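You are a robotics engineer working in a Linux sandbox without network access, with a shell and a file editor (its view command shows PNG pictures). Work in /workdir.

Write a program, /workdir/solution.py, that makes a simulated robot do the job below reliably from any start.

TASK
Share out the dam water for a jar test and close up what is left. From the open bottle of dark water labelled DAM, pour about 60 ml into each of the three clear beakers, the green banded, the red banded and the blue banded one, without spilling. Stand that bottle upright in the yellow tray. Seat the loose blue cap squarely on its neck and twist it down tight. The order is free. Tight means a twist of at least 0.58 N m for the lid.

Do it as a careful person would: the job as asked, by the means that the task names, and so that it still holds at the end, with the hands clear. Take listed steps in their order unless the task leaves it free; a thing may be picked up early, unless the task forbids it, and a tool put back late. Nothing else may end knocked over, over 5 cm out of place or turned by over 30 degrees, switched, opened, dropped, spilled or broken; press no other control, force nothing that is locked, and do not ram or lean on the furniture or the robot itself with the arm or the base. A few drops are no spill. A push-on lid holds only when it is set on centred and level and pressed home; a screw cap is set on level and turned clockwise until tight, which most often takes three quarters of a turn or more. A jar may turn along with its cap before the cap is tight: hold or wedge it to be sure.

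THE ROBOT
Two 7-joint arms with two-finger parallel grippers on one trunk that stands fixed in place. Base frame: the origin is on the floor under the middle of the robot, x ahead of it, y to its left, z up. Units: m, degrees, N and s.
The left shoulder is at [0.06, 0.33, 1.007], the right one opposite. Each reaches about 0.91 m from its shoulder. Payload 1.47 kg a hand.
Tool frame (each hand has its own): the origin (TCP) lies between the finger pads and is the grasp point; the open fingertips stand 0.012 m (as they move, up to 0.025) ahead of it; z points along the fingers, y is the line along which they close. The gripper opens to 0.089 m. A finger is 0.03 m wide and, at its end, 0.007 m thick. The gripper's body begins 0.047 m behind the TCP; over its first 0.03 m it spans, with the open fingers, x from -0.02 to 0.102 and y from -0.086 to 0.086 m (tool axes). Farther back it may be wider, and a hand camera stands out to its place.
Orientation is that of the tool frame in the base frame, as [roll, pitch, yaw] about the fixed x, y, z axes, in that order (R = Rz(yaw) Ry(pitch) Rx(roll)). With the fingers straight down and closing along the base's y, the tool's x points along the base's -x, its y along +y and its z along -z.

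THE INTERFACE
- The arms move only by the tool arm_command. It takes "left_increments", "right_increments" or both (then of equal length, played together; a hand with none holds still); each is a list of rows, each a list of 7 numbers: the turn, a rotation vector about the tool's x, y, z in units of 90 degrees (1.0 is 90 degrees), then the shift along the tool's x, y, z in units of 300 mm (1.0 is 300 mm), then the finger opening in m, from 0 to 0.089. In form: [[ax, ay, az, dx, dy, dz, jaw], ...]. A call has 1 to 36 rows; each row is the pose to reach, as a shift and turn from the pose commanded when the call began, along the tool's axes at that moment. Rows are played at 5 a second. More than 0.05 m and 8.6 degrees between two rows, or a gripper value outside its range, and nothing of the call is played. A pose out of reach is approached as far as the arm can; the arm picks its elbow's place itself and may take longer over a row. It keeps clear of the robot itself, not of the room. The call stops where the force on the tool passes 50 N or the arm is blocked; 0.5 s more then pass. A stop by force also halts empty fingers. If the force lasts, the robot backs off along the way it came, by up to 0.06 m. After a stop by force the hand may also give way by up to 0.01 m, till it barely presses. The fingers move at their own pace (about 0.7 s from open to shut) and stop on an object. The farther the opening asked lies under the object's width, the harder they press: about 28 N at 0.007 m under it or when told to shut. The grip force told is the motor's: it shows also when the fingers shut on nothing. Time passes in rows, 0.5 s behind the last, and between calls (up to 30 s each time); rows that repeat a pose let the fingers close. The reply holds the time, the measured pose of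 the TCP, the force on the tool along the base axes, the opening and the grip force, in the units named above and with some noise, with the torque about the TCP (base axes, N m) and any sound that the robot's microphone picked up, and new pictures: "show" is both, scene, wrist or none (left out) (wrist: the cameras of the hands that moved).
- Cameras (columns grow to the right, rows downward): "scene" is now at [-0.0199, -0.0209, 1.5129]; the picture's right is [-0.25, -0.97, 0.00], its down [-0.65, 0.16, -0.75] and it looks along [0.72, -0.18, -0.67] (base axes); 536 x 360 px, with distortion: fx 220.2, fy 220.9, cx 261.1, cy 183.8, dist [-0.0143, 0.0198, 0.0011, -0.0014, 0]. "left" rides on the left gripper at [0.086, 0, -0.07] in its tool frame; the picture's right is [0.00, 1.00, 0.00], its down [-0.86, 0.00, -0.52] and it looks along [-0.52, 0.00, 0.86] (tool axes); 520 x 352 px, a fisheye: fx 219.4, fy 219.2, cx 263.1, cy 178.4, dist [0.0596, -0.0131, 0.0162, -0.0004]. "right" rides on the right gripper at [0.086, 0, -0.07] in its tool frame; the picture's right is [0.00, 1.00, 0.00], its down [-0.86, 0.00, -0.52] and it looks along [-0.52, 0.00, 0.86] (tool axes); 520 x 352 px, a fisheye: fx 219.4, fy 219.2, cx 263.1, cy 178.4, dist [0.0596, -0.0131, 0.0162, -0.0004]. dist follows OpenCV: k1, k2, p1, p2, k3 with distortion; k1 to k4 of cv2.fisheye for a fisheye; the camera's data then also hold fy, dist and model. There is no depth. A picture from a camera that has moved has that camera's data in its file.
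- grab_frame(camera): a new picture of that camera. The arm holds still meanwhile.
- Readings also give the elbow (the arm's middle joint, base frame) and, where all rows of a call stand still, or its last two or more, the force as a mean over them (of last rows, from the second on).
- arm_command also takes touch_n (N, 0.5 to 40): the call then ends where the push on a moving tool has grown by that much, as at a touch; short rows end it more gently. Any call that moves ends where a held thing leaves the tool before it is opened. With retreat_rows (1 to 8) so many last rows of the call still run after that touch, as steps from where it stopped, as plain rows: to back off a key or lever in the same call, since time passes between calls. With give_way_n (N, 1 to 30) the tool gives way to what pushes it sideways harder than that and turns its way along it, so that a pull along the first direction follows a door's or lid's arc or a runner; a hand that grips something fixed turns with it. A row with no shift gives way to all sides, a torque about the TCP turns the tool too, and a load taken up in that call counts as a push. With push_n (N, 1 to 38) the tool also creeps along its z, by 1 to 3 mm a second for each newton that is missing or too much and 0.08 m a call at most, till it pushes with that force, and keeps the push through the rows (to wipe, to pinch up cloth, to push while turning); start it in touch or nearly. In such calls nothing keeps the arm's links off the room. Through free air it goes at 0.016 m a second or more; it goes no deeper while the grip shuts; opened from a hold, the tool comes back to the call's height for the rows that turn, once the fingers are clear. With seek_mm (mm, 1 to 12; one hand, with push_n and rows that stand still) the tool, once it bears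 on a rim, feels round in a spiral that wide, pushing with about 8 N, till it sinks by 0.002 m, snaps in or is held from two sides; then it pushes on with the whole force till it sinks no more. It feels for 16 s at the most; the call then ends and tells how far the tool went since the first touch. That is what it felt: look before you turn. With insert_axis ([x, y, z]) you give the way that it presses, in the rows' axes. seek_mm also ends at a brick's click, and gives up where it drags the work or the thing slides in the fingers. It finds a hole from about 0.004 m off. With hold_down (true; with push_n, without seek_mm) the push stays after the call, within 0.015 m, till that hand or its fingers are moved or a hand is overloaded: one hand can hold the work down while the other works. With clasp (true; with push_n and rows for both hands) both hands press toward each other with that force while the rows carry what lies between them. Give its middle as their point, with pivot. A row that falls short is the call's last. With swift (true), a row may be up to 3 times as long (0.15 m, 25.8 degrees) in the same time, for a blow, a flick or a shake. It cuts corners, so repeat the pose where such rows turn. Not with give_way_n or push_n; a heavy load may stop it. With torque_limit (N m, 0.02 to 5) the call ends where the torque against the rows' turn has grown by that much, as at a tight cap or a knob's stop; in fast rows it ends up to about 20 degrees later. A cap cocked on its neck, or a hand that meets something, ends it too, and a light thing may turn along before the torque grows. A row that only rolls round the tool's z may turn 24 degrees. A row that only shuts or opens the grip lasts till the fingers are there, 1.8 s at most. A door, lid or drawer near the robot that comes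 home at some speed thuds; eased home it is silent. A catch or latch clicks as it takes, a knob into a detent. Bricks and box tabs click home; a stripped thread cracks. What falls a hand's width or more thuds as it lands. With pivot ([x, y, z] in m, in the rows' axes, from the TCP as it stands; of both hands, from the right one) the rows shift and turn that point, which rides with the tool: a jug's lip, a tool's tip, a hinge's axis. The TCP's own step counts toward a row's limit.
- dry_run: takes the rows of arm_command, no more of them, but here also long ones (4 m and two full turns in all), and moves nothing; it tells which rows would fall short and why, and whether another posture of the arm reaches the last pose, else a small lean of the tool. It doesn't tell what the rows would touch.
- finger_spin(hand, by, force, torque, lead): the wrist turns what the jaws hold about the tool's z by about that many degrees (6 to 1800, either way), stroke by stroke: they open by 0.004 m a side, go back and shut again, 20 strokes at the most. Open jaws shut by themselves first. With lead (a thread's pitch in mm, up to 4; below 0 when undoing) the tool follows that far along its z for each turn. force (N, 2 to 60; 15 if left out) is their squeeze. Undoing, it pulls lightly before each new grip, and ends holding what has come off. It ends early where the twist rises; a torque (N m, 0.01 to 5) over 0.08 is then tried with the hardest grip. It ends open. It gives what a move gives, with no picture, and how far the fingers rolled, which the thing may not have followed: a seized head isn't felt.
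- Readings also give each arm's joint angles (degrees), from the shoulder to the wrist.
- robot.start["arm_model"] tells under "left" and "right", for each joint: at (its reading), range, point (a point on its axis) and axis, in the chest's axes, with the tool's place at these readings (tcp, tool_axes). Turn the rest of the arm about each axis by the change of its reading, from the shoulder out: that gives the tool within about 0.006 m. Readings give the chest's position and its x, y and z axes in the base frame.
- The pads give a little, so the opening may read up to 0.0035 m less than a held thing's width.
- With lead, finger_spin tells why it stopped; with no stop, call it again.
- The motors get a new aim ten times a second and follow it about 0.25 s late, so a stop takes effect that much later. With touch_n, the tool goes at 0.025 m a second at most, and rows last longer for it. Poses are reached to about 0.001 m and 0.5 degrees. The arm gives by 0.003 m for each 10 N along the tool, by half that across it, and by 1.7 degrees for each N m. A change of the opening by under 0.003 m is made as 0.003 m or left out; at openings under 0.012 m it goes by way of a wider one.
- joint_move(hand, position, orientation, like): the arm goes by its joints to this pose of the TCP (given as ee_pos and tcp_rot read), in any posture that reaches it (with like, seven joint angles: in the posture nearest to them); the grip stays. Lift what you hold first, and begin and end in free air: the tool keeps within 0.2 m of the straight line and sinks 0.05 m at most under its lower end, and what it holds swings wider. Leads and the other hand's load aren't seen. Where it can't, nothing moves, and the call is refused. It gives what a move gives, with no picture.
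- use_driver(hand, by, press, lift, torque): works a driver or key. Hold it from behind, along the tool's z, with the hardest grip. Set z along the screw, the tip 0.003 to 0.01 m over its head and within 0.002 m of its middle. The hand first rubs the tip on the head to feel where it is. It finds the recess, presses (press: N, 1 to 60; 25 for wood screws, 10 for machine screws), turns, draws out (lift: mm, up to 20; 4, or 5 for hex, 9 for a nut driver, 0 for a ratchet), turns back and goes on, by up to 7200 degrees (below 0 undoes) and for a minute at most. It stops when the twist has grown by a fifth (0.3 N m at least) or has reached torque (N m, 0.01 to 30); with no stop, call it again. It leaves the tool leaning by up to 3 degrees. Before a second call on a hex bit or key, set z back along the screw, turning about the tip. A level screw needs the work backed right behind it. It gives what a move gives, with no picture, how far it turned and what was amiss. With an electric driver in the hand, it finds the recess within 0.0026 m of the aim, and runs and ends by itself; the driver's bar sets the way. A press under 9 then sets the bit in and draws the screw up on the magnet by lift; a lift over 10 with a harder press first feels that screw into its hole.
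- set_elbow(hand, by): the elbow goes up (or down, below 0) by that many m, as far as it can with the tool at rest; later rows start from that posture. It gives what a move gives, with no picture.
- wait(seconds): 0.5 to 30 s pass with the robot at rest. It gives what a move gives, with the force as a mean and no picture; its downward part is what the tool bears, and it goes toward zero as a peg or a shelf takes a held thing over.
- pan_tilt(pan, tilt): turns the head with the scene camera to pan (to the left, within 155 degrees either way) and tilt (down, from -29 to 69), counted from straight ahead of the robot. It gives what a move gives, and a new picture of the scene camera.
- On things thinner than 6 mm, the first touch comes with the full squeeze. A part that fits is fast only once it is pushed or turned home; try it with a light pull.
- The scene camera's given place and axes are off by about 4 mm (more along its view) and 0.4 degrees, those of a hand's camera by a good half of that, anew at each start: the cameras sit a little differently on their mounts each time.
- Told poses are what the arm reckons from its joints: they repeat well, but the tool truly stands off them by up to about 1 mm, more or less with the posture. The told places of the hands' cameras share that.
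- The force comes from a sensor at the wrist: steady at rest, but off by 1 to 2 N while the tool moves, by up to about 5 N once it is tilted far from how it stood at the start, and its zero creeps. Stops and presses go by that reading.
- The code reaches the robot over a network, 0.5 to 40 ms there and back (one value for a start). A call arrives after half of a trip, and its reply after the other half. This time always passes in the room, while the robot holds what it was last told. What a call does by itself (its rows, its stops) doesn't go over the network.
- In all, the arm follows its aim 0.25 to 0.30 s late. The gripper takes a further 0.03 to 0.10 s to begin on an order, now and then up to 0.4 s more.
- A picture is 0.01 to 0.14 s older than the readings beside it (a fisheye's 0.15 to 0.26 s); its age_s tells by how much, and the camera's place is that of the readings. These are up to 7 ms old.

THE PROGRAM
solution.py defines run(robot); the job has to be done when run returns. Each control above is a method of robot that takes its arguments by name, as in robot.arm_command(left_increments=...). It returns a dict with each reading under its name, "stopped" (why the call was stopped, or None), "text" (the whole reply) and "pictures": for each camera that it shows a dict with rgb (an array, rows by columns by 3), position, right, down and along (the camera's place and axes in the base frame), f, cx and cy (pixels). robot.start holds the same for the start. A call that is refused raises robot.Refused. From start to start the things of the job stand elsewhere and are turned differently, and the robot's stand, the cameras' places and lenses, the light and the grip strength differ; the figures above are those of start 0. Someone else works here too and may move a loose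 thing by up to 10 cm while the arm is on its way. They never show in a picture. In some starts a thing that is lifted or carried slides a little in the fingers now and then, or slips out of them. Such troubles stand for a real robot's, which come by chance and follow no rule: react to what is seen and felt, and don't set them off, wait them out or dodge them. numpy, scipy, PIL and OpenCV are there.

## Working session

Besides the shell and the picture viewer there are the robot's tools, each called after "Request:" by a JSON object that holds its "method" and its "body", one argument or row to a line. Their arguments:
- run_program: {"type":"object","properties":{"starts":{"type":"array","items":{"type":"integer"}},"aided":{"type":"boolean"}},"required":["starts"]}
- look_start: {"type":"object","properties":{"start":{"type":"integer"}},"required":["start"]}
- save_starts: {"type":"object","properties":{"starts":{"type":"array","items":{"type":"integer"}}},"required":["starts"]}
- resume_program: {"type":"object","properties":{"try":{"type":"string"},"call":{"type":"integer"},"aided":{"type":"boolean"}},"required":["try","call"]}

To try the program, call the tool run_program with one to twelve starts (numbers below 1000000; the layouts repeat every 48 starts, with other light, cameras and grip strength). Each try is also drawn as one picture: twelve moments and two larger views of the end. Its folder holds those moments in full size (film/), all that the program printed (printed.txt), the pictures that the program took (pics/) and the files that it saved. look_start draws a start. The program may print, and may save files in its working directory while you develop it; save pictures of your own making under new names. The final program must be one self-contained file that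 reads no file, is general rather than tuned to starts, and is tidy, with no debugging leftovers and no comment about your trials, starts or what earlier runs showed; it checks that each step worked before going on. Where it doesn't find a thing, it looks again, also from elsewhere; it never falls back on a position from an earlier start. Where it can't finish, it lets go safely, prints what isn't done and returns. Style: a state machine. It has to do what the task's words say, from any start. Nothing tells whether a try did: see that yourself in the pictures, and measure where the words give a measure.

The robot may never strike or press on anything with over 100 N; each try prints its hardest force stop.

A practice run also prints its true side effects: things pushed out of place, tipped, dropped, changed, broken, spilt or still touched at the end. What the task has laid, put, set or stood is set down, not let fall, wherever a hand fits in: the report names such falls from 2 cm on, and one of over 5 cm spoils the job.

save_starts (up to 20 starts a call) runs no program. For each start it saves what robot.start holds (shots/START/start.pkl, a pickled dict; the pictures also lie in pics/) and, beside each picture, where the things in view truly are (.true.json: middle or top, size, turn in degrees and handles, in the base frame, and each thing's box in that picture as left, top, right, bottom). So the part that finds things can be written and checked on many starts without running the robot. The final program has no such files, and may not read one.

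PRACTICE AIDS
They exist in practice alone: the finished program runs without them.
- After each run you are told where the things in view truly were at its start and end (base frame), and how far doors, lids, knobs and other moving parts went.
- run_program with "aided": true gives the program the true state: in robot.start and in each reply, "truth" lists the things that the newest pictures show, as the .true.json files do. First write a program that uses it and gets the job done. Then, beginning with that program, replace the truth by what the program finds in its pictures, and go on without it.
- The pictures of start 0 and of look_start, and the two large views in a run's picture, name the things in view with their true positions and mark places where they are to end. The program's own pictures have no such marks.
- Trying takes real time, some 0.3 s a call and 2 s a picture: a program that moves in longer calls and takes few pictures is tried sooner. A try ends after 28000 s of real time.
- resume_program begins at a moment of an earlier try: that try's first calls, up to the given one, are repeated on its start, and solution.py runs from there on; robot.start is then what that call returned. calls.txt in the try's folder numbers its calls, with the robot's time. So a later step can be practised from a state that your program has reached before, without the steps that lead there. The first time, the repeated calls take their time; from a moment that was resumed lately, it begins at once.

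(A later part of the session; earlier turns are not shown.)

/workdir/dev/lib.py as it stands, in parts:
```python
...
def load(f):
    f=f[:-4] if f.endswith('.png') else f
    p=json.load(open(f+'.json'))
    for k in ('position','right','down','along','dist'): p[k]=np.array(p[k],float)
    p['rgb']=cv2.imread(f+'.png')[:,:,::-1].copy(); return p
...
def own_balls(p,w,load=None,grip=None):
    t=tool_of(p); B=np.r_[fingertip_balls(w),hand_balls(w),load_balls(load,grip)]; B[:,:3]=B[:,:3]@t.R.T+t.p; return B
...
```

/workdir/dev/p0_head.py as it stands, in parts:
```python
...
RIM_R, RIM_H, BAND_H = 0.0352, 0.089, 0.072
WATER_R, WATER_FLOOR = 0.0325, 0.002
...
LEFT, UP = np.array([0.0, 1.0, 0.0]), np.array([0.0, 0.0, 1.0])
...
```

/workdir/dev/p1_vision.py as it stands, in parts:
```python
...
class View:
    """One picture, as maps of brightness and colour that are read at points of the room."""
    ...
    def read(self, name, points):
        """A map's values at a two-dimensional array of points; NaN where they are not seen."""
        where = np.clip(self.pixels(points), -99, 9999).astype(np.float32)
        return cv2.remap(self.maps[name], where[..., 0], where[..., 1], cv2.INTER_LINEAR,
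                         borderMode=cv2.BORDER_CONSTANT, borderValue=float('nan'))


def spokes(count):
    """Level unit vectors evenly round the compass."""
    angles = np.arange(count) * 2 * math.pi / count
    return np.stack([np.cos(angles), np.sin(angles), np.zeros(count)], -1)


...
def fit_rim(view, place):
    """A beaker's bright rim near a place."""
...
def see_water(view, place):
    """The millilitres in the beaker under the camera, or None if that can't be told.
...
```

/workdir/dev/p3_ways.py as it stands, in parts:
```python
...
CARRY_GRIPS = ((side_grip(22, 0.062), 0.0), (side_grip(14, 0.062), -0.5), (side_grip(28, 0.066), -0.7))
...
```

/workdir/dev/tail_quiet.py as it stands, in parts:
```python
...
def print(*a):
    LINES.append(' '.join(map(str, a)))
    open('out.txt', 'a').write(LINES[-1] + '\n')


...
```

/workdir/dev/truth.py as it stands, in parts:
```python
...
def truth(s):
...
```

View /tmp/m.png

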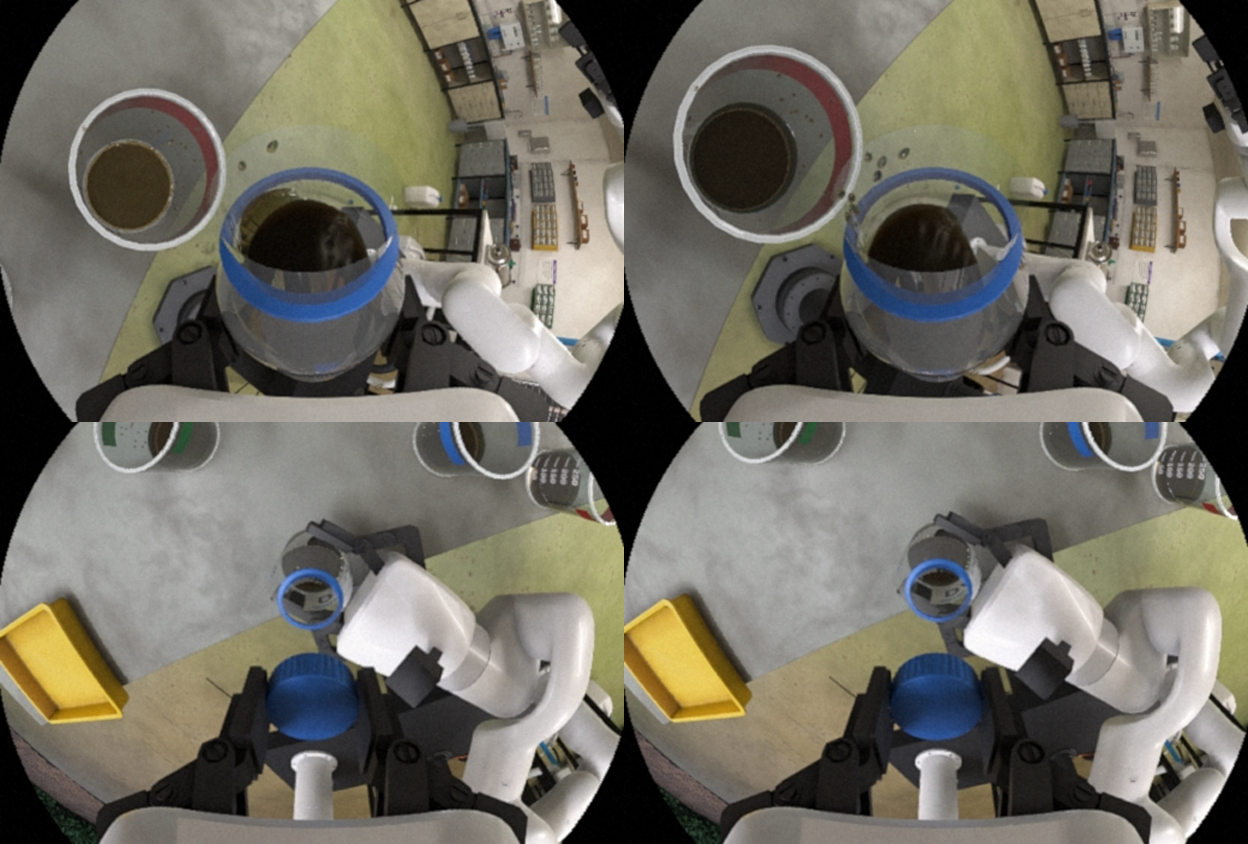

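```bash
cd /workdir/dev && cat > t_thin.py <<'E'
from lib import *
import re
def ratio(v,place):
    rim=fit_rim(v,place); foot=v.eye+(rim.centre-v.eye)*RIM_R/rim.radius-UP*RIM_H; out=spokes(144); wall=foot+out*WATER_R; lever=((wall-v.eye)*out).sum(1)
    fl=1-v.read('dark',foot+UP*.01+out*np.array([.006,.012,.018])[:,None,None]); dry=1-v.read('dark',wall[lever>.03]+UP*np.array([.045,.05,.055])[:,None,None])
    return np.nanmedian(fl)/np.nanmedian(dry)
D=[]
for f in sorted(glob.glob('../runs/02[0-4]_start*/gauge_*.pkl')):
    p,place,seen,balls=pickle.load(open(f,'rb')); v=View(p,balls); D.append((ratio(v,place),see_water(v,place),f[17:21]))
for run in sorted(glob.glob('../runs/025_start*')):
    T=truth(int(run[-4:])%48); C=[l.split()[3] for l in open(run+'/calls.txt')]; G=[k for k,c in enumerate(C) if c=='grab_frame']
    F=[f for f in sorted(glob.glob(run+'/pics/*.png')) if '/000_' not in f]; B=re.findall(r'the (\w+) beaker has',open(run+'/printed.txt').read())
    for f,b in zip([f for f,k in zip(F,G) if C[k-1]=='wait'],B):
        p=load(f); v=View(p,own_balls(p,.058,'bottle',CARRY_GRIPS[0][0])); D.append((ratio(v,T[b]),see_water(v,T[b]),run[-4:]))
print(len(D),'pictures; unread:',[(round(r,2),s) for r,m,s in D if m is None])
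D=[d for d in D if d[1] is not None]
for lo,hi in ((0,.25),(.25,.3),(.3,.35),(.35,.4),(.4,.45),(.45,.5),(.5,.56),(.56,.6),(.6,.65),(.65,2)):
    m=[x for r,x,s in D if lo<=r<hi]
    if m: print('shade %.2f-%.2f n=%3d read %.0f .. %.0f median %.0f | by shade %.0f'%(lo,hi,len(m),min(m),max(m),np.median(m),100*(1-min((lo+hi)/2,1))**2))
E
python3 t_thin.py
```

```text
266 pictures; unread: []
shade 0.25-0.30 n= 17 read 57 .. 74 median 62 | by shade 53
shade 0.30-0.35 n= 95 read 40 .. 66 median 59 | by shade 46
shade 0.35-0.40 n= 63 read 38 .. 63 median 50 | by shade 39
shade 0.40-0.45 n= 35 read 33 .. 45 median 39 | by shade 33
shade 0.45-0.50 n= 14 read 30 .. 42 median 36 | by shade 28
shade 0.50-0.56 n=  1 read -17 .. -17 median -17 | by shade 22
shade 0.56-0.60 n=  8 read 16 .. 18 median 17 | by shade 18
shade 0.60-0.65 n= 19 read 12 .. 15 median 13 | by shade 14
shade 0.65-2.00 n= 14 read 8 .. 12 median 11 | by shade 0
```

```bash
cd /workdir; cmp solution.py dev/clean_v1.py && echo same; wc -l solution.py; ls dev; ls runs | tail -20; cat dev/mkdev.sh; grep -n "def see_water" -A70 dev/p1_vision.py
```

```text
same
1548 solution.py
base.py
cam.py
clean_v1.py
dbg.py
e1.py
e2.py
e3.py
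e4.py
e5.py
e6.py
ed.py
edges.json
edges.py
iktest.py
kin.py
lg.py
lib.py
lint.py
mall.sh
mk.sh
mkdev.sh
mkdump.sh
mock.py
p0_head.py
p1_vision.py
p2_model.py
p3_ways.py
p4_hand.py
p5_job.py
plot.py
side.py
side2.py
sv.py
t_b.py
t_blue.py
t_cmp.py
t_end.py
t_false.py
t_fill.py
t_g.py
t_g2.py
t_gv.py
t_held.py
t_look.py
t_slide.py
t_survey.py
t_thin.py
t_tilt.py
t_w.py
tail_cal.py
tail_cock.py
tail_dump.py
tail_log.py
tail_model.py
tail_quiet.py
tail_shift.py
tail_unscrew.py
tail_weigh.py
tools.py
truth.py
023_start1053
023_start1081
023_start1094
024_start1010
024_start1012
024_start1015
024_start1017
024_start1030
025_start2021
025_start2024
025_start2026
025_start2030
025_start2031
025_start2032
025_start2033
025_start2034
025_start2035
025_start2036
025_start2037
025_start2039
#!/bin/bash
cd /workdir/dev; cat p0_head.py p1_vision.py p2_model.py p3_ways.py p4_hand.py p5_job.py "$@" > /workdir/solution.py; python3 -m pyflakes /workdir/solution.py 2>/dev/null; wc -l /workdir/solution.py
321:def see_water(view, place):
322-    """The millilitres in the beaker under the camera, or None if that can't be told.
323-
324-    The rim's size fixes where the beaker stands from the camera; the level is the height at
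325-    which the dark water meets the wall.  A thin layer has no clear edge and goes by its shade.
326-    """
327-    rim = fit_rim(view, place)
328-    if rim.support < 0.3 or abs(rim.radius - RIM_R) > 0.004:
329-        return None
330-    foot = view.eye + (rim.centre - view.eye) * RIM_R / rim.radius - UP * RIM_H
331-    out = spokes(144)
332-    wall = foot + out * WATER_R
333-    lever = ((wall - view.eye) * out).sum(1)
334-    floor = 1 - view.read('dark', foot + UP * 0.01 + out * np.array([0.006, 0.012, 0.018])[:, None, None])
335-    dry = 1 - view.read('dark', wall[lever > 0.03] + UP * np.array([0.045, 0.05, 0.055])[:, None, None])
336-    if np.isfinite(floor).sum() < 100 or np.isfinite(dry).sum() < 50:
337-        return None
338-    floor, dry = np.nanmedian(floor), np.nanmedian(dry)
339-    if floor > 0.56 * dry:
340-        return float(100 * max(1 - floor / dry, 0) ** 2)
341-    level = 0.019
342-    for reach in (0.010, 0.002):
343-        drop = view.eye[2] - foot[2] - level
344-        offsets = trace(view, 'dark', wall + UP * level, out, reach, 0.25 * (dry - floor))
345-        fit, support = fit_offsets(np.c_[out[:, :2], lever / drop], offsets, 0.0003, (0.00005, 0.00005, 0.02))
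346-        level += fit[2] / (1 + fit[2] / drop)
347-    return float(math.pi * WATER_R ** 2 * (level - WATER_FLOOR) * 1e6) if support > 0.35 else None
```

```bash
cd /workdir; cat dev/t_thin.py; echo ------; cat dev/t_gv.py; echo ------; cat dev/t_end.py
```

```text
from lib import *
import re
def ratio(v,place):
    rim=fit_rim(v,place); foot=v.eye+(rim.centre-v.eye)*RIM_R/rim.radius-UP*RIM_H; out=spokes(144); wall=foot+out*WATER_R; lever=((wall-v.eye)*out).sum(1)
    fl=1-v.read('dark',foot+UP*.01+out*np.array([.006,.012,.018])[:,None,None]); dry=1-v.read('dark',wall[lever>.03]+UP*np.array([.045,.05,.055])[:,None,None])
    return np.nanmedian(fl)/np.nanmedian(dry)
D=[]
for f in sorted(glob.glob('../runs/02[0-4]_start*/gauge_*.pkl')):
    p,place,seen,balls=pickle.load(open(f,'rb')); v=View(p,balls); D.append((ratio(v,place),see_water(v,place),f[17:21]))
for run in sorted(glob.glob('../runs/025_start*')):
    T=truth(int(run[-4:])%48); C=[l.split()[3] for l in open(run+'/calls.txt')]; G=[k for k,c in enumerate(C) if c=='grab_frame']
    F=[f for f in sorted(glob.glob(run+'/pics/*.png')) if '/000_' not in f]; B=re.findall(r'the (\w+) beaker has',open(run+'/printed.txt').read())
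    for f,b in zip([f for f,k in zip(F,G) if C[k-1]=='wait'],B):
        p=load(f); v=View(p,own_balls(p,.058,'bottle',CARRY_GRIPS[0][0])); D.append((ratio(v,T[b]),see_water(v,T[b]),run[-4:]))
print(len(D),'pictures; unread:',[(round(r,2),s) for r,m,s in D if m is None])
D=[d for d in D if d[1] is not None]
for lo,hi in ((0,.25),(.25,.3),(.3,.35),(.35,.4),(.4,.45),(.45,.5),(.5,.56),(.56,.6),(.6,.65),(.65,2)):
    m=[x for r,x,s in D if lo<=r<hi]
    if m: print('shade %.2f-%.2f n=%3d read %.0f .. %.0f median %.0f | by shade %.0f'%(lo,hi,len(m),min(m),max(m),np.median(m),100*(1-min((lo+hi)/2,1))**2))
------
from lib import *
ims=[]
for f in sys.argv[1:]:
    p,place,seen,balls=pickle.load(open(f,'rb')); v=View(p,balls); now=see_water(v,place)
    rim=fit_rim(v,place); foot=v.eye+(rim.centre-v.eye)*RIM_R/rim.radius-UP*RIM_H
    im=draw(p,foot+UP*RIM_H+spokes(40)*RIM_R,sc=3)
    if now: im=draw(p,foot+UP*(now/(math.pi*WATER_R**2*1e6)+WATER_FLOOR)+spokes(30)*WATER_R,(0,0,255),im,sc=3)
    c=(v.pixels(foot+UP*.06)*3).astype(int); im=cv2.copyMakeBorder(im,300,300,300,300,0)[c[1]+300-200:c[1]+300+200,c[0]+300-200:c[0]+300+200].copy()
    cv2.putText(im,'%s %.1f %s r%.1f s%.2f'%(f[-15:-4],seen or -1,now and round(now,1),rim.radius*1000,rim.support),(2,14),0,.5,(0,255,255)); ims.append(im)
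while len(ims)%3: ims.append(ims[0]*0)
cv2.imwrite('/tmp/m.png',np.vstack([np.hstack(ims[k:k+3]) for k in range(0,len(ims),3)]))
------
"""close-ups of the three beakers and the bottle in the last survey pictures of runs"""
from lib import *
rows=[]
for run in sys.argv[2:]:
    s=int(run.split('start')[-1]); T=truth(s%48); P=[load(f) for f in sorted(glob.glob(run+'/pics/*.png'))[-2:]]; tiles=[]
    for name in (*BEAKERS,'tray'):
        c=above(T[name],.05 if name=='tray' else .04); p=min(P,key=lambda p:np.linalg.norm(p['position']-c)); u,v=View(p).pixels(c)
        half=(.125 if name=='tray' else .066)*p['f']/np.linalg.norm(p['position']-c); k=75/half
        tiles.append(cv2.warpAffine(p['rgb'][:,:,::-1],np.array([[k,0,75-k*u],[0,k,75-k*v]]),(150,150),flags=cv2.INTER_CUBIC))
    im=np.hstack(tiles); cv2.putText(im,str(s),(2,13),0,.5,(0,255,255)); rows.append(cv2.copyMakeBorder(im,0,4,0,10,0))
if len(rows)%2: rows.append(rows[0]*0)
cv2.imwrite(sys.argv[1],np.vstack([np.hstack(rows[k:k+2]) for k in range(0,len(rows),2)]))
```

```bash
cd /workdir; sed -n 1,420p solution.py
```

```text
"""Share out the dam water into three beakers, cap the bottle and stand it in the tray.

The job is a state machine (class Job).  Things are found in the hand cameras' pictures as
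circles of known size, every move is first played through on a model of the arm, and each
share is measured by the water's edge in the beaker while it is poured.

Units: metres, degrees, newtons, millilitres.  Places are in the robot's base frame.
"""
import contextlib
import itertools
import math
from collections import Counter, namedtuple

import cv2
import numpy as np
from scipy.ndimage import gaussian_filter1d
from scipy.spatial.distance import cdist
from scipy.spatial.transform import Rotation

# The job
SHARE = 60.0
TIGHT = 0.58
BEAKERS = ('green', 'red', 'blue')

# The bench and the things on it; heights count from a thing's foot
BENCH = 0.88
WORK_DEPTH = 0.305          # the strip behind the front edge that is free of other equipment
BOTTLE_R, SHOULDER_H = 0.030, 0.093
RING_H = 0.116              # the blue ring on the bottle's neck, as wide as the cap
NECK_R, MOUTH_H = 0.0175, 0.133
CAP_R, CAP_H = 0.021, 0.016
SEATED_H, CLOSED_H = 0.123, 0.120   # the cap's lower edge when set on and when screwed home
LEAD = 3                            # the thread's pitch in millimetres
BEAKER_R, BEAKER_H = 0.036, 0.090
RIM_R, RIM_H, BAND_H = 0.0352, 0.089, 0.072
WATER_R, WATER_FLOOR = 0.0325, 0.002
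TRAY_HALF, TRAY_H, TRAY_FLOOR = np.array([0.13, 0.10]), 0.04, 0.003

# The hands
OPEN = 0.089
MOST_ROWS = 36
CAMERA = np.array([0.0856, 0.0, -0.0704])
LEFT, UP = np.array([0.0, 1.0, 0.0]), np.array([0.0, 0.0, 1.0])


# --------------------------------------------------------------------------- geometry

Pose = namedtuple('Pose', 'p R')


def turn(axis, degrees):
    """The rotation matrix about a unit axis."""
    return Rotation.from_rotvec(np.asarray(axis, float) * math.radians(degrees)).as_matrix()


def heading(degrees):
    """The level unit vector that points so many degrees left of straight ahead."""
    return np.array([math.cos(math.radians(degrees)), math.sin(math.radians(degrees)), 0.0])


def tool_frame(yaw, dip):
    """Tool axes with the fingers along a heading, dipped below level, the camera on top."""
    level = np.array([[0.0, 0.0, 1.0], [0.0, -1.0, 0.0], [1.0, 0.0, 0.0]])
    return turn(UP, yaw) @ turn(LEFT, dip) @ level


def above(place, height):
    """The point at a height over the bench."""
    return np.array([place[0], place[1], BENCH + height])


def apart(a, b):
    """The level distance between two places."""
    return math.hypot(a[0] - b[0], a[1] - b[1])


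def shifted(pose, by):
    return Pose(pose.p + by, pose.R)


def carried(pose, frame):
    """A pose that is given in a frame, in the axes that the frame itself is given in."""
    return Pose(frame.p + frame.R @ pose.p, frame.R @ pose.R)


def standing(place, height, yaw):
    """The frame of an upright thing whose foot is at a height over the bench."""
    return Pose(above(place, height), turn(UP, yaw))


def between(a, b, step, swing):
    """Poses from a (left out) to b, at most `step` metres and `swing` degrees apart."""
    spin = Rotation.from_matrix(a.R.T @ b.R).as_rotvec()
    count = max(1, math.ceil(max(np.linalg.norm(b.p - a.p) / step,
                                 math.degrees(np.linalg.norm(spin)) / swing) - 1e-6))
    parts = np.arange(1, count + 1) / count
    turns = Rotation.from_rotvec(parts[:, None] * spin).as_matrix()
    return [Pose(a.p + (b.p - a.p) * t, a.R @ r) for t, r in zip(parts, turns)]


def path(route, step, swing):
    """A route's poses with as many between them as the steps need."""
    return [route[0]] + [pose for a, b in zip(route, route[1:]) for pose in between(a, b, step, swing)]


# --------------------------------------------------------------------------- seeing

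Circle = namedtuple('Circle', 'centre radius support')
Lie = namedtuple('Lie', 'shift pitch')


class View:
    """One picture, as maps of brightness and colour that are read at points of the room."""

    def __init__(self, picture, hidden=()):
        self.pic = picture
        self.eye = np.asarray(picture['position'], float)
        rgb = picture['rgb'].astype(np.float32) + 1.0
        tint = (rgb / rgb.mean(2, keepdims=True)).reshape(-1, 3)
        grey = (np.abs(tint - 1).max(1) < 0.13) & (rgb.mean(2).ravel() > 45)
        if grey.sum() > 1000:
            rgb = rgb / np.median(tint[grey], 0)
        r, g, b = rgb.transpose(2, 0, 1)
        scale = rgb.max(2) + 25
        self.maps = {'light': np.log(rgb.mean(2) + 12),
                     'dark': 1 - rgb.mean(2) / 255,
                     'blue': (b - 0.75 * r - 0.25 * g) / scale,
                     'blue edge': (b - 0.75 * r - 0.25 * g) / 255,
                     'green': (g - np.maximum(r, b)) / scale,
                     'red': (r - g - np.abs(g - b)) / scale,
                     'yellow': (np.minimum(r, 1.3 * g) - b - 0.5 * np.abs(r - 1.3 * g)) / scale}
        blind = self._blind_spots(hidden)
        for values in self.maps.values():
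            values[blind] = np.nan

    def _blind_spots(self, hidden):
        """Pixels outside the lens's circle or behind the given balls (x, y, z, radius)."""
        pic = self.pic
        rows, columns = np.indices(pic['rgb'].shape[:2])
        rays = np.stack([(columns - pic['cx']) / pic['f'], (rows - pic['cy']) / pic['fy']], -1)
        blind = np.zeros(rows.shape, np.uint8)
        if pic['model'] == 'fisheye':
            blind[np.linalg.norm(rays, axis=-1) > 1.14] = 1
        for *centre, radius in hidden:
            sight = np.array(centre) - self.eye
            length = np.linalg.norm(sight)
            if length < 1.2 * radius or sight @ pic['along'] < 0:
                continue
            across = np.linalg.svd(sight[None])[2][1:] * radius / math.sqrt(1 - (radius / length) ** 2)
            outline = self.pixels(centre + spokes(16)[:, :2] @ across)
            cv2.fillConvexPoly(blind, np.clip(outline, -2000, 2000).astype(np.int32), 1)
        return blind > 0

    def pixels(self, points):
        pic, k = self.pic, self.pic['dist']
        d = np.asarray(points, float) - self.eye
        x, y, z = d @ pic['right'], d @ pic['down'], d @ pic['along']
        if pic['model'] == 'fisheye':
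            r = np.maximum(np.hypot(x, y), 1e-9)
            t = np.arctan2(r, z)
            s = t * np.polyval([k[3], k[2], k[1], k[0], 1], np.minimum(t, 1.5) ** 2) / r
            u, v = x * s, y * s
        else:
            x, y = x / np.maximum(z, 1e-3), y / np.maximum(z, 1e-3)
            r2 = np.minimum(x * x + y * y, 4.0)
            s = np.polyval([k[4], k[1], k[0], 1], r2)
            u = x * s + 2 * k[2] * x * y + k[3] * (r2 + 2 * x * x)
            v = y * s + k[2] * (r2 + 2 * y * y) + 2 * k[3] * x * y
        return np.stack([pic['cx'] + pic['f'] * u, pic['cy'] + pic['fy'] * v], -1)

    def read(self, name, points):
        """A map's values at a two-dimensional array of points; NaN where they are not seen."""
        where = np.clip(self.pixels(points), -99, 9999).astype(np.float32)
        return cv2.remap(self.maps[name], where[..., 0], where[..., 1], cv2.INTER_LINEAR,
                         borderMode=cv2.BORDER_CONSTANT, borderValue=float('nan'))


def spokes(count):
    """Level unit vectors evenly round the compass."""
    angles = np.arange(count) * 2 * math.pi / count
    return np.stack([np.cos(angles), np.sin(angles), np.zeros(count)], -1)


def grid(box, cell, height):
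    """Points that cover a box (x from, x to, y from, y to) at a height over the bench."""
    x, y = np.meshgrid(np.arange(box[0], box[1], cell), np.arange(box[2], box[3], cell), indexing='ij')
    return np.stack([x, y, np.full(x.shape, BENCH + height)], -1)


def around(place, reach):
    return place[0] - reach, place[0] + reach, place[1] - reach, place[1] + reach


# How a round thing shows from above: the map, the height of its top, the radius at which the
# map stands out, the radii at which it does not, and the contrast that counts in full.
Mark = namedtuple('Mark', 'map height on off contrast')
MARKS = {'beaker': Mark('light', RIM_H, RIM_R, (RIM_R - 0.0055, RIM_R + 0.0055), 0.10),
         'bottle': Mark('blue', RING_H, 0.019, (0.009, 0.028), 0.10),
         'cap': Mark('blue', CAP_H, 0.015, (0.034,), 0.20),
         'closed': Mark('blue', CLOSED_H + CAP_H, 0.015, (0.034,), 0.20)}


def find_marks(view, mark, box, least=0.5, most=8):
    """Places in a box where a mark shows, best first, each with its score from 0 to 1.

    Places that are seen at a glancing angle are left out: their distance would be unsure.
    """
    cell, pad = 0.002, 24
    points = grid(np.add(box, np.array([-1, 1, -1, 1]) * pad * cell), cell, mark.height)
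    values = view.read(mark.map, points)
    rows, columns = np.array(values.shape) - 2 * pad

    def at(offset):
        i, j = np.round(offset[:2] / cell).astype(int) + pad
        return values[i:i + rows, j:j + columns]

    total, seen = np.zeros((rows, columns), np.float32), np.zeros((rows, columns), np.float32)
    for spoke in spokes(32):
        rise = at(spoke * mark.on) - np.max([at(spoke * r) for r in mark.off], 0)
        seen += np.isfinite(rise)
        total += np.nan_to_num(np.clip(rise / mark.contrast, -0.3, 1))
    sight = view.eye - points[pad:-pad, pad:-pad]
    score = total / np.maximum(seen, 22) * (sight[..., 2] > 0.35 * np.linalg.norm(sight, axis=-1))
    found = []
    while len(found) < most and score.max() > least:
        i, j = np.unravel_index(score.argmax(), score.shape)
        found.append((points[i + pad, j + pad, :2], float(score[i, j])))
        score[max(i - 14, 0):i + 15, max(j - 14, 0):j + 15] = 0
    return found


def trace(view, name, points, outward, reach, least, ridge=False):
    """How far outward of each point the map falls off (or has a ridge); NaN where it doesn't."""
    pixel = np.linalg.norm(points.mean(0) - view.eye) / view.pic['f']
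    step = min(pixel / 3, 0.0003)
    blur = max(pixel, 0.0011 if ridge else 0.0) / step
    pad = int(3 * blur) + 1
    count = int(reach / step) + pad
    offsets = np.arange(-count, count + 1) * step
    profile = view.read(name, points[:, None] + offsets[:, None] * outward[:, None])
    order = 2 if ridge else 1
    response = -gaussian_filter1d(profile, blur, order=order, truncate=3) * blur ** order * 2.5
    response = np.nan_to_num(response[:, pad:-pad], nan=-1.0)
    best = response.argmax(1)
    inner = np.clip(best, 1, response.shape[1] - 2)
    a, b, c = (response[np.arange(len(best)), inner + k] for k in (-1, 0, 1))
    good = (best == inner) & (b > least) & (a > 0) & (c > 0)
    fine = 0.5 * (a - c) / np.minimum(a - 2 * b + c, -1e-9)
    return np.where(good, offsets[inner + pad] + fine * step, np.nan)


def fit_offsets(design, offsets, slack, leeway):
    """Numbers, each with its leeway, that explain most traced offsets to within `slack`; the share that fit."""
    count, seen = len(offsets), np.isfinite(offsets)
    design, offsets = design[seen], offsets[seen]
    if len(offsets) < 8:
        return np.zeros(len(leeway)), 0.0
    picks = np.random.default_rng(0).integers(len(offsets), size=(120, len(leeway)))
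    prior = np.diag((slack / np.array(leeway)) ** 2)
    some = design[picks].transpose(0, 2, 1)
    tries = np.linalg.solve(some @ design[picks] + 0.1 * prior, some @ offsets[picks][..., None])[..., 0]
    fit = tries[np.minimum(np.abs(tries @ design.T - offsets), 2 * slack).sum(1).argmin()]
    for _ in range(6):
        weight = np.maximum(1 - ((design @ fit - offsets) / (2.5 * slack)) ** 2, 0) ** 2
        fit = np.linalg.solve(design.T * weight @ design + prior, design.T * weight @ offsets)
    return fit, float((np.abs(design @ fit - offsets) < 1.5 * slack).sum() / count)


def fit_circle(outward, offsets, slack):
    """The shift (x, y) and growth of a circle that explain radial offsets, and the share that fit."""
    return fit_offsets(np.c_[outward[:, :2], np.ones(len(outward))], offsets, slack, (0.02, 0.02, 0.002))


def fit_rim(view, place):
    """A beaker's bright rim near a place."""
    out, centre, radius = spokes(96), above(place, RIM_H), RIM_R
    slack = max(0.0004, 0.5 * np.linalg.norm(centre - view.eye) / view.pic['f'])
    for reach in (0.006, 0.003):
        offsets = trace(view, 'light', centre + out * radius, out, reach, 0.04, ridge=True)
        fit, support = fit_circle(out, offsets, slack)
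        centre, radius = centre + [fit[0], fit[1], 0], radius + fit[2]
    return Circle(centre, radius, support)


# The blue parts are drums as wide as the cap: how high their tops are, and how tall they are
BLUE_DRUMS = {'bottle': (RING_H + 0.001, 0.002), 'cap': (CAP_H, CAP_H), 'closed': (CLOSED_H + CAP_H, CAP_H + 0.005)}


def drum_outline(view, top, radius, tall, out, axis=UP):
    """Points of a drum's outline: on its lower edge towards the camera, else on its upper one."""
    edge = top + out * radius
    return edge - np.outer(((view.eye - edge) * out).sum(1) > 0, axis * tall)


def match_drum(view, top, tall, shifts):
    """Of a blue drum's top shifted in many ways, the one whose outline shows best, and how well (0 to 1)."""
    out = spokes(32)
    edge = shifts[:, None] + drum_outline(view, top, CAP_R, tall, out)
    across = out * max(0.0015, np.linalg.norm(top - view.eye) / view.pic['f'])
    rise = np.clip((view.read('blue', edge - across) - view.read('blue', edge + across)) / 0.2, -0.4, 1)
    scores = np.nansum(rise, 1) / np.maximum(np.isfinite(rise).sum(1), 24)
    return top + shifts[scores.argmax()], float(scores.max())


def fit_blue(view, top, tall):
    """The outline of an upright blue drum with its top near a point."""
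    out, centre, radius = spokes(96), top, CAP_R
    pixel = np.linalg.norm(centre - view.eye) / view.pic['f']
    for reach in (0.002 + pixel, 0.001 + pixel):
        edge = drum_outline(view, centre, radius, tall, out)
        fit, support = fit_circle(out, trace(view, 'blue edge', edge, out, reach, 0.02), max(0.0003, pixel / 2))
        centre, radius = centre + [fit[0], fit[1], 0], radius + fit[2]
    return Circle(centre, radius, support)


def band_colour(view, place):
    """The colour of the band of a beaker at a place, or None."""
    band = np.stack([above(place, BAND_H + dz) + spokes(48) * RIM_R for dz in (-0.004, 0.0, 0.004)])
    shares = {}
    for colour, least in zip(BEAKERS, (0.05, 0.08, 0.10)):
        values = view.read(colour, band)
        shares[colour] = (values > least).sum() / max(np.isfinite(values).sum(), 60)
    second, first = sorted(shares, key=shares.get)[1:]
    return first if shares[first] > max(0.12, 1.5 * shares[second]) else None


Sighting = namedtuple('Sighting', 'place worth')


def sighting(view, circle, score):
    """A thing's place; it is worth more the clearer and the nearer it was seen."""
    return Sighting(circle.centre[:2], score * circle.support / np.linalg.norm(circle.centre - view.eye))


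def see_beakers(view, box, known):
    """Sightings of the beakers in a box, by colour: that of the one known to be there, or of the band."""
    found = {}
    for place, score in find_marks(view, MARKS['beaker'], box, least=0.4):
        rim = fit_rim(view, place)
        there = [colour for colour in BEAKERS if colour in known and apart(known[colour], rim.centre) < 0.02]
        colour = there[0] if there else band_colour(view, rim.centre)
        if colour and colour not in found and rim.support > 0.45 and abs(rim.radius - RIM_R) < 0.003:
            found[colour] = sighting(view, rim, score)
    return found


def is_band(view, ring, beaker):
    """Whether what looks like the neck ring is the band of the beaker at a place, seen from close by."""
    scale = (view.eye[2] - BENCH - BAND_H) / (view.eye[2] - ring.centre[2])
    return scale * CAP_R > 0.75 * BEAKER_R and apart(view.eye + (ring.centre - view.eye) * scale, beaker) < BEAKER_R


def see_blue(view, box, kind, known):
    """A sighting of the open bottle's neck ring, the loose cap or the closed bottle, or None."""
    height, tall = BLUE_DRUMS[kind]
    shifts, found = np.mgrid[-18:19:1.5, -18:19:1.5, 0:1].reshape(3, -1).T / 1000, []
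    for place, _ in find_marks(view, MARKS[kind], box, least=0.45, most=5):
        top, score = match_drum(view, above(place, height), tall, shifts)
        outline = fit_blue(view, top, tall)
        if kind == 'bottle' and 'blue' in known and is_band(view, outline, known['blue']):
            continue
        middle = view.read('blue', outline.centre + spokes(12) * np.array([0.003, 0.009])[:, None, None])
        solid = (middle > 0.12).mean() > 0.7
        sized = abs(outline.radius - CAP_R) < 0.002 + np.linalg.norm(top - view.eye) / view.pic['f']
        if solid != (kind == 'bottle') and sized and outline.support > 0.45 and score > (0.72 if solid else 0.45):
            found.append((score * outline.support, sighting(view, outline, score)))
    return max(found, key=lambda each: each[0])[1] if found else None


def see_held(picture, frame, kind, may_tip=False):
    """How a thing between the fingers lies in a frame: the shift of its blue top, and its pitch; None if unseen."""
    view = View({**picture, 'position': (picture['position'] - frame.p) @ frame.R,
                 **{axis: picture[axis] @ frame.R for axis in ('right', 'down', 'along')}})
    height, tall = BLUE_DRUMS[kind]
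    top = match_drum(view, UP * height, tall, np.mgrid[-15:16:1.5, -6:7:1.5, -20:21:2].reshape(3, -1).T / 1000)[0]
    pitch = 0.0
    for reach in (0.0022, 0.0015, 0.0015, 0.0012):
        axes = turn(LEFT, pitch)
        out, axis = spokes(96) @ axes.T, axes[:, 2]
        edge = drum_outline(view, top, CAP_R, tall, out, axis)
        sight = edge - view.eye
        by_shift = out - np.outer((out * sight).sum(1) / (sight @ axis), axis)
        by_pitch = (by_shift * np.cross(LEFT, edge - top)).sum(1) * math.radians(1)
        fit, support = fit_offsets(np.c_[by_shift, by_pitch], trace(view, 'blue edge', edge, out, reach, 0.02),
                                   0.0003, (0.02, 0.02, 0.02, 10 if may_tip else 0.01))
        top, pitch = top + fit[:3], pitch + fit[3]
    return Lie(top - UP * height, pitch) if support > 0.35 else None


def see_tray(views, box, least):
    """A sighting of the yellow tray's middle (x, y) and turn, if enough of its area and border fit."""
    cell, border = 0.005, 0.02
    box = np.add(box, (-0.15, 0.15, -0.15, 0.15))
    votes = 0
    for view in views:
        yellow = np.minimum(*(view.read('yellow', grid(box, cell, h)) for h in (0.0, TRAY_H)))
        votes = votes + np.where(np.isnan(yellow), 0.0, np.where(yellow > 0.25, 1.0, -0.6))
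    votes = np.clip(votes, -1, 1).astype(np.float32)
    local = grid(around((0, 0), 0.1925), cell, 0.0) + [cell / 2, cell / 2, 0]
    best, place = least, None
    for yaw in range(0, 180, 4):
        beyond = (np.abs(local @ turn(UP, yaw))[..., :2] - TRAY_HALF).max(-1)
        shape = np.where(beyond < 0, 1.0, np.where(beyond < border, -1.0, 0.0)).astype(np.float32)
        score = cv2.filter2D(votes, -1, shape / np.abs(shape).sum(), borderType=cv2.BORDER_CONSTANT)
        i, j = np.unravel_index(score.argmax(), score.shape)
        if score[i, j] > best:
            best, place = float(score[i, j]), np.array([box[0] + i * cell, box[2] + j * cell, yaw])
    if place is None:
        return None
    return Sighting(place, best / min(np.linalg.norm(above(place, 0.0) - view.eye) for view in views))


def see_bench_edge(views):
    """How far ahead the bench's light top begins."""
    points = grid((0.42, 0.76, -0.6, 0.6), 0.004, 0.0)
    rise = 0
    for view in views:
        light = view.read('light', points)
        steps = light[4:] - light[:-4]
        rise = rise + np.nansum(np.clip(steps, -0.25, 0.25), 1)
```

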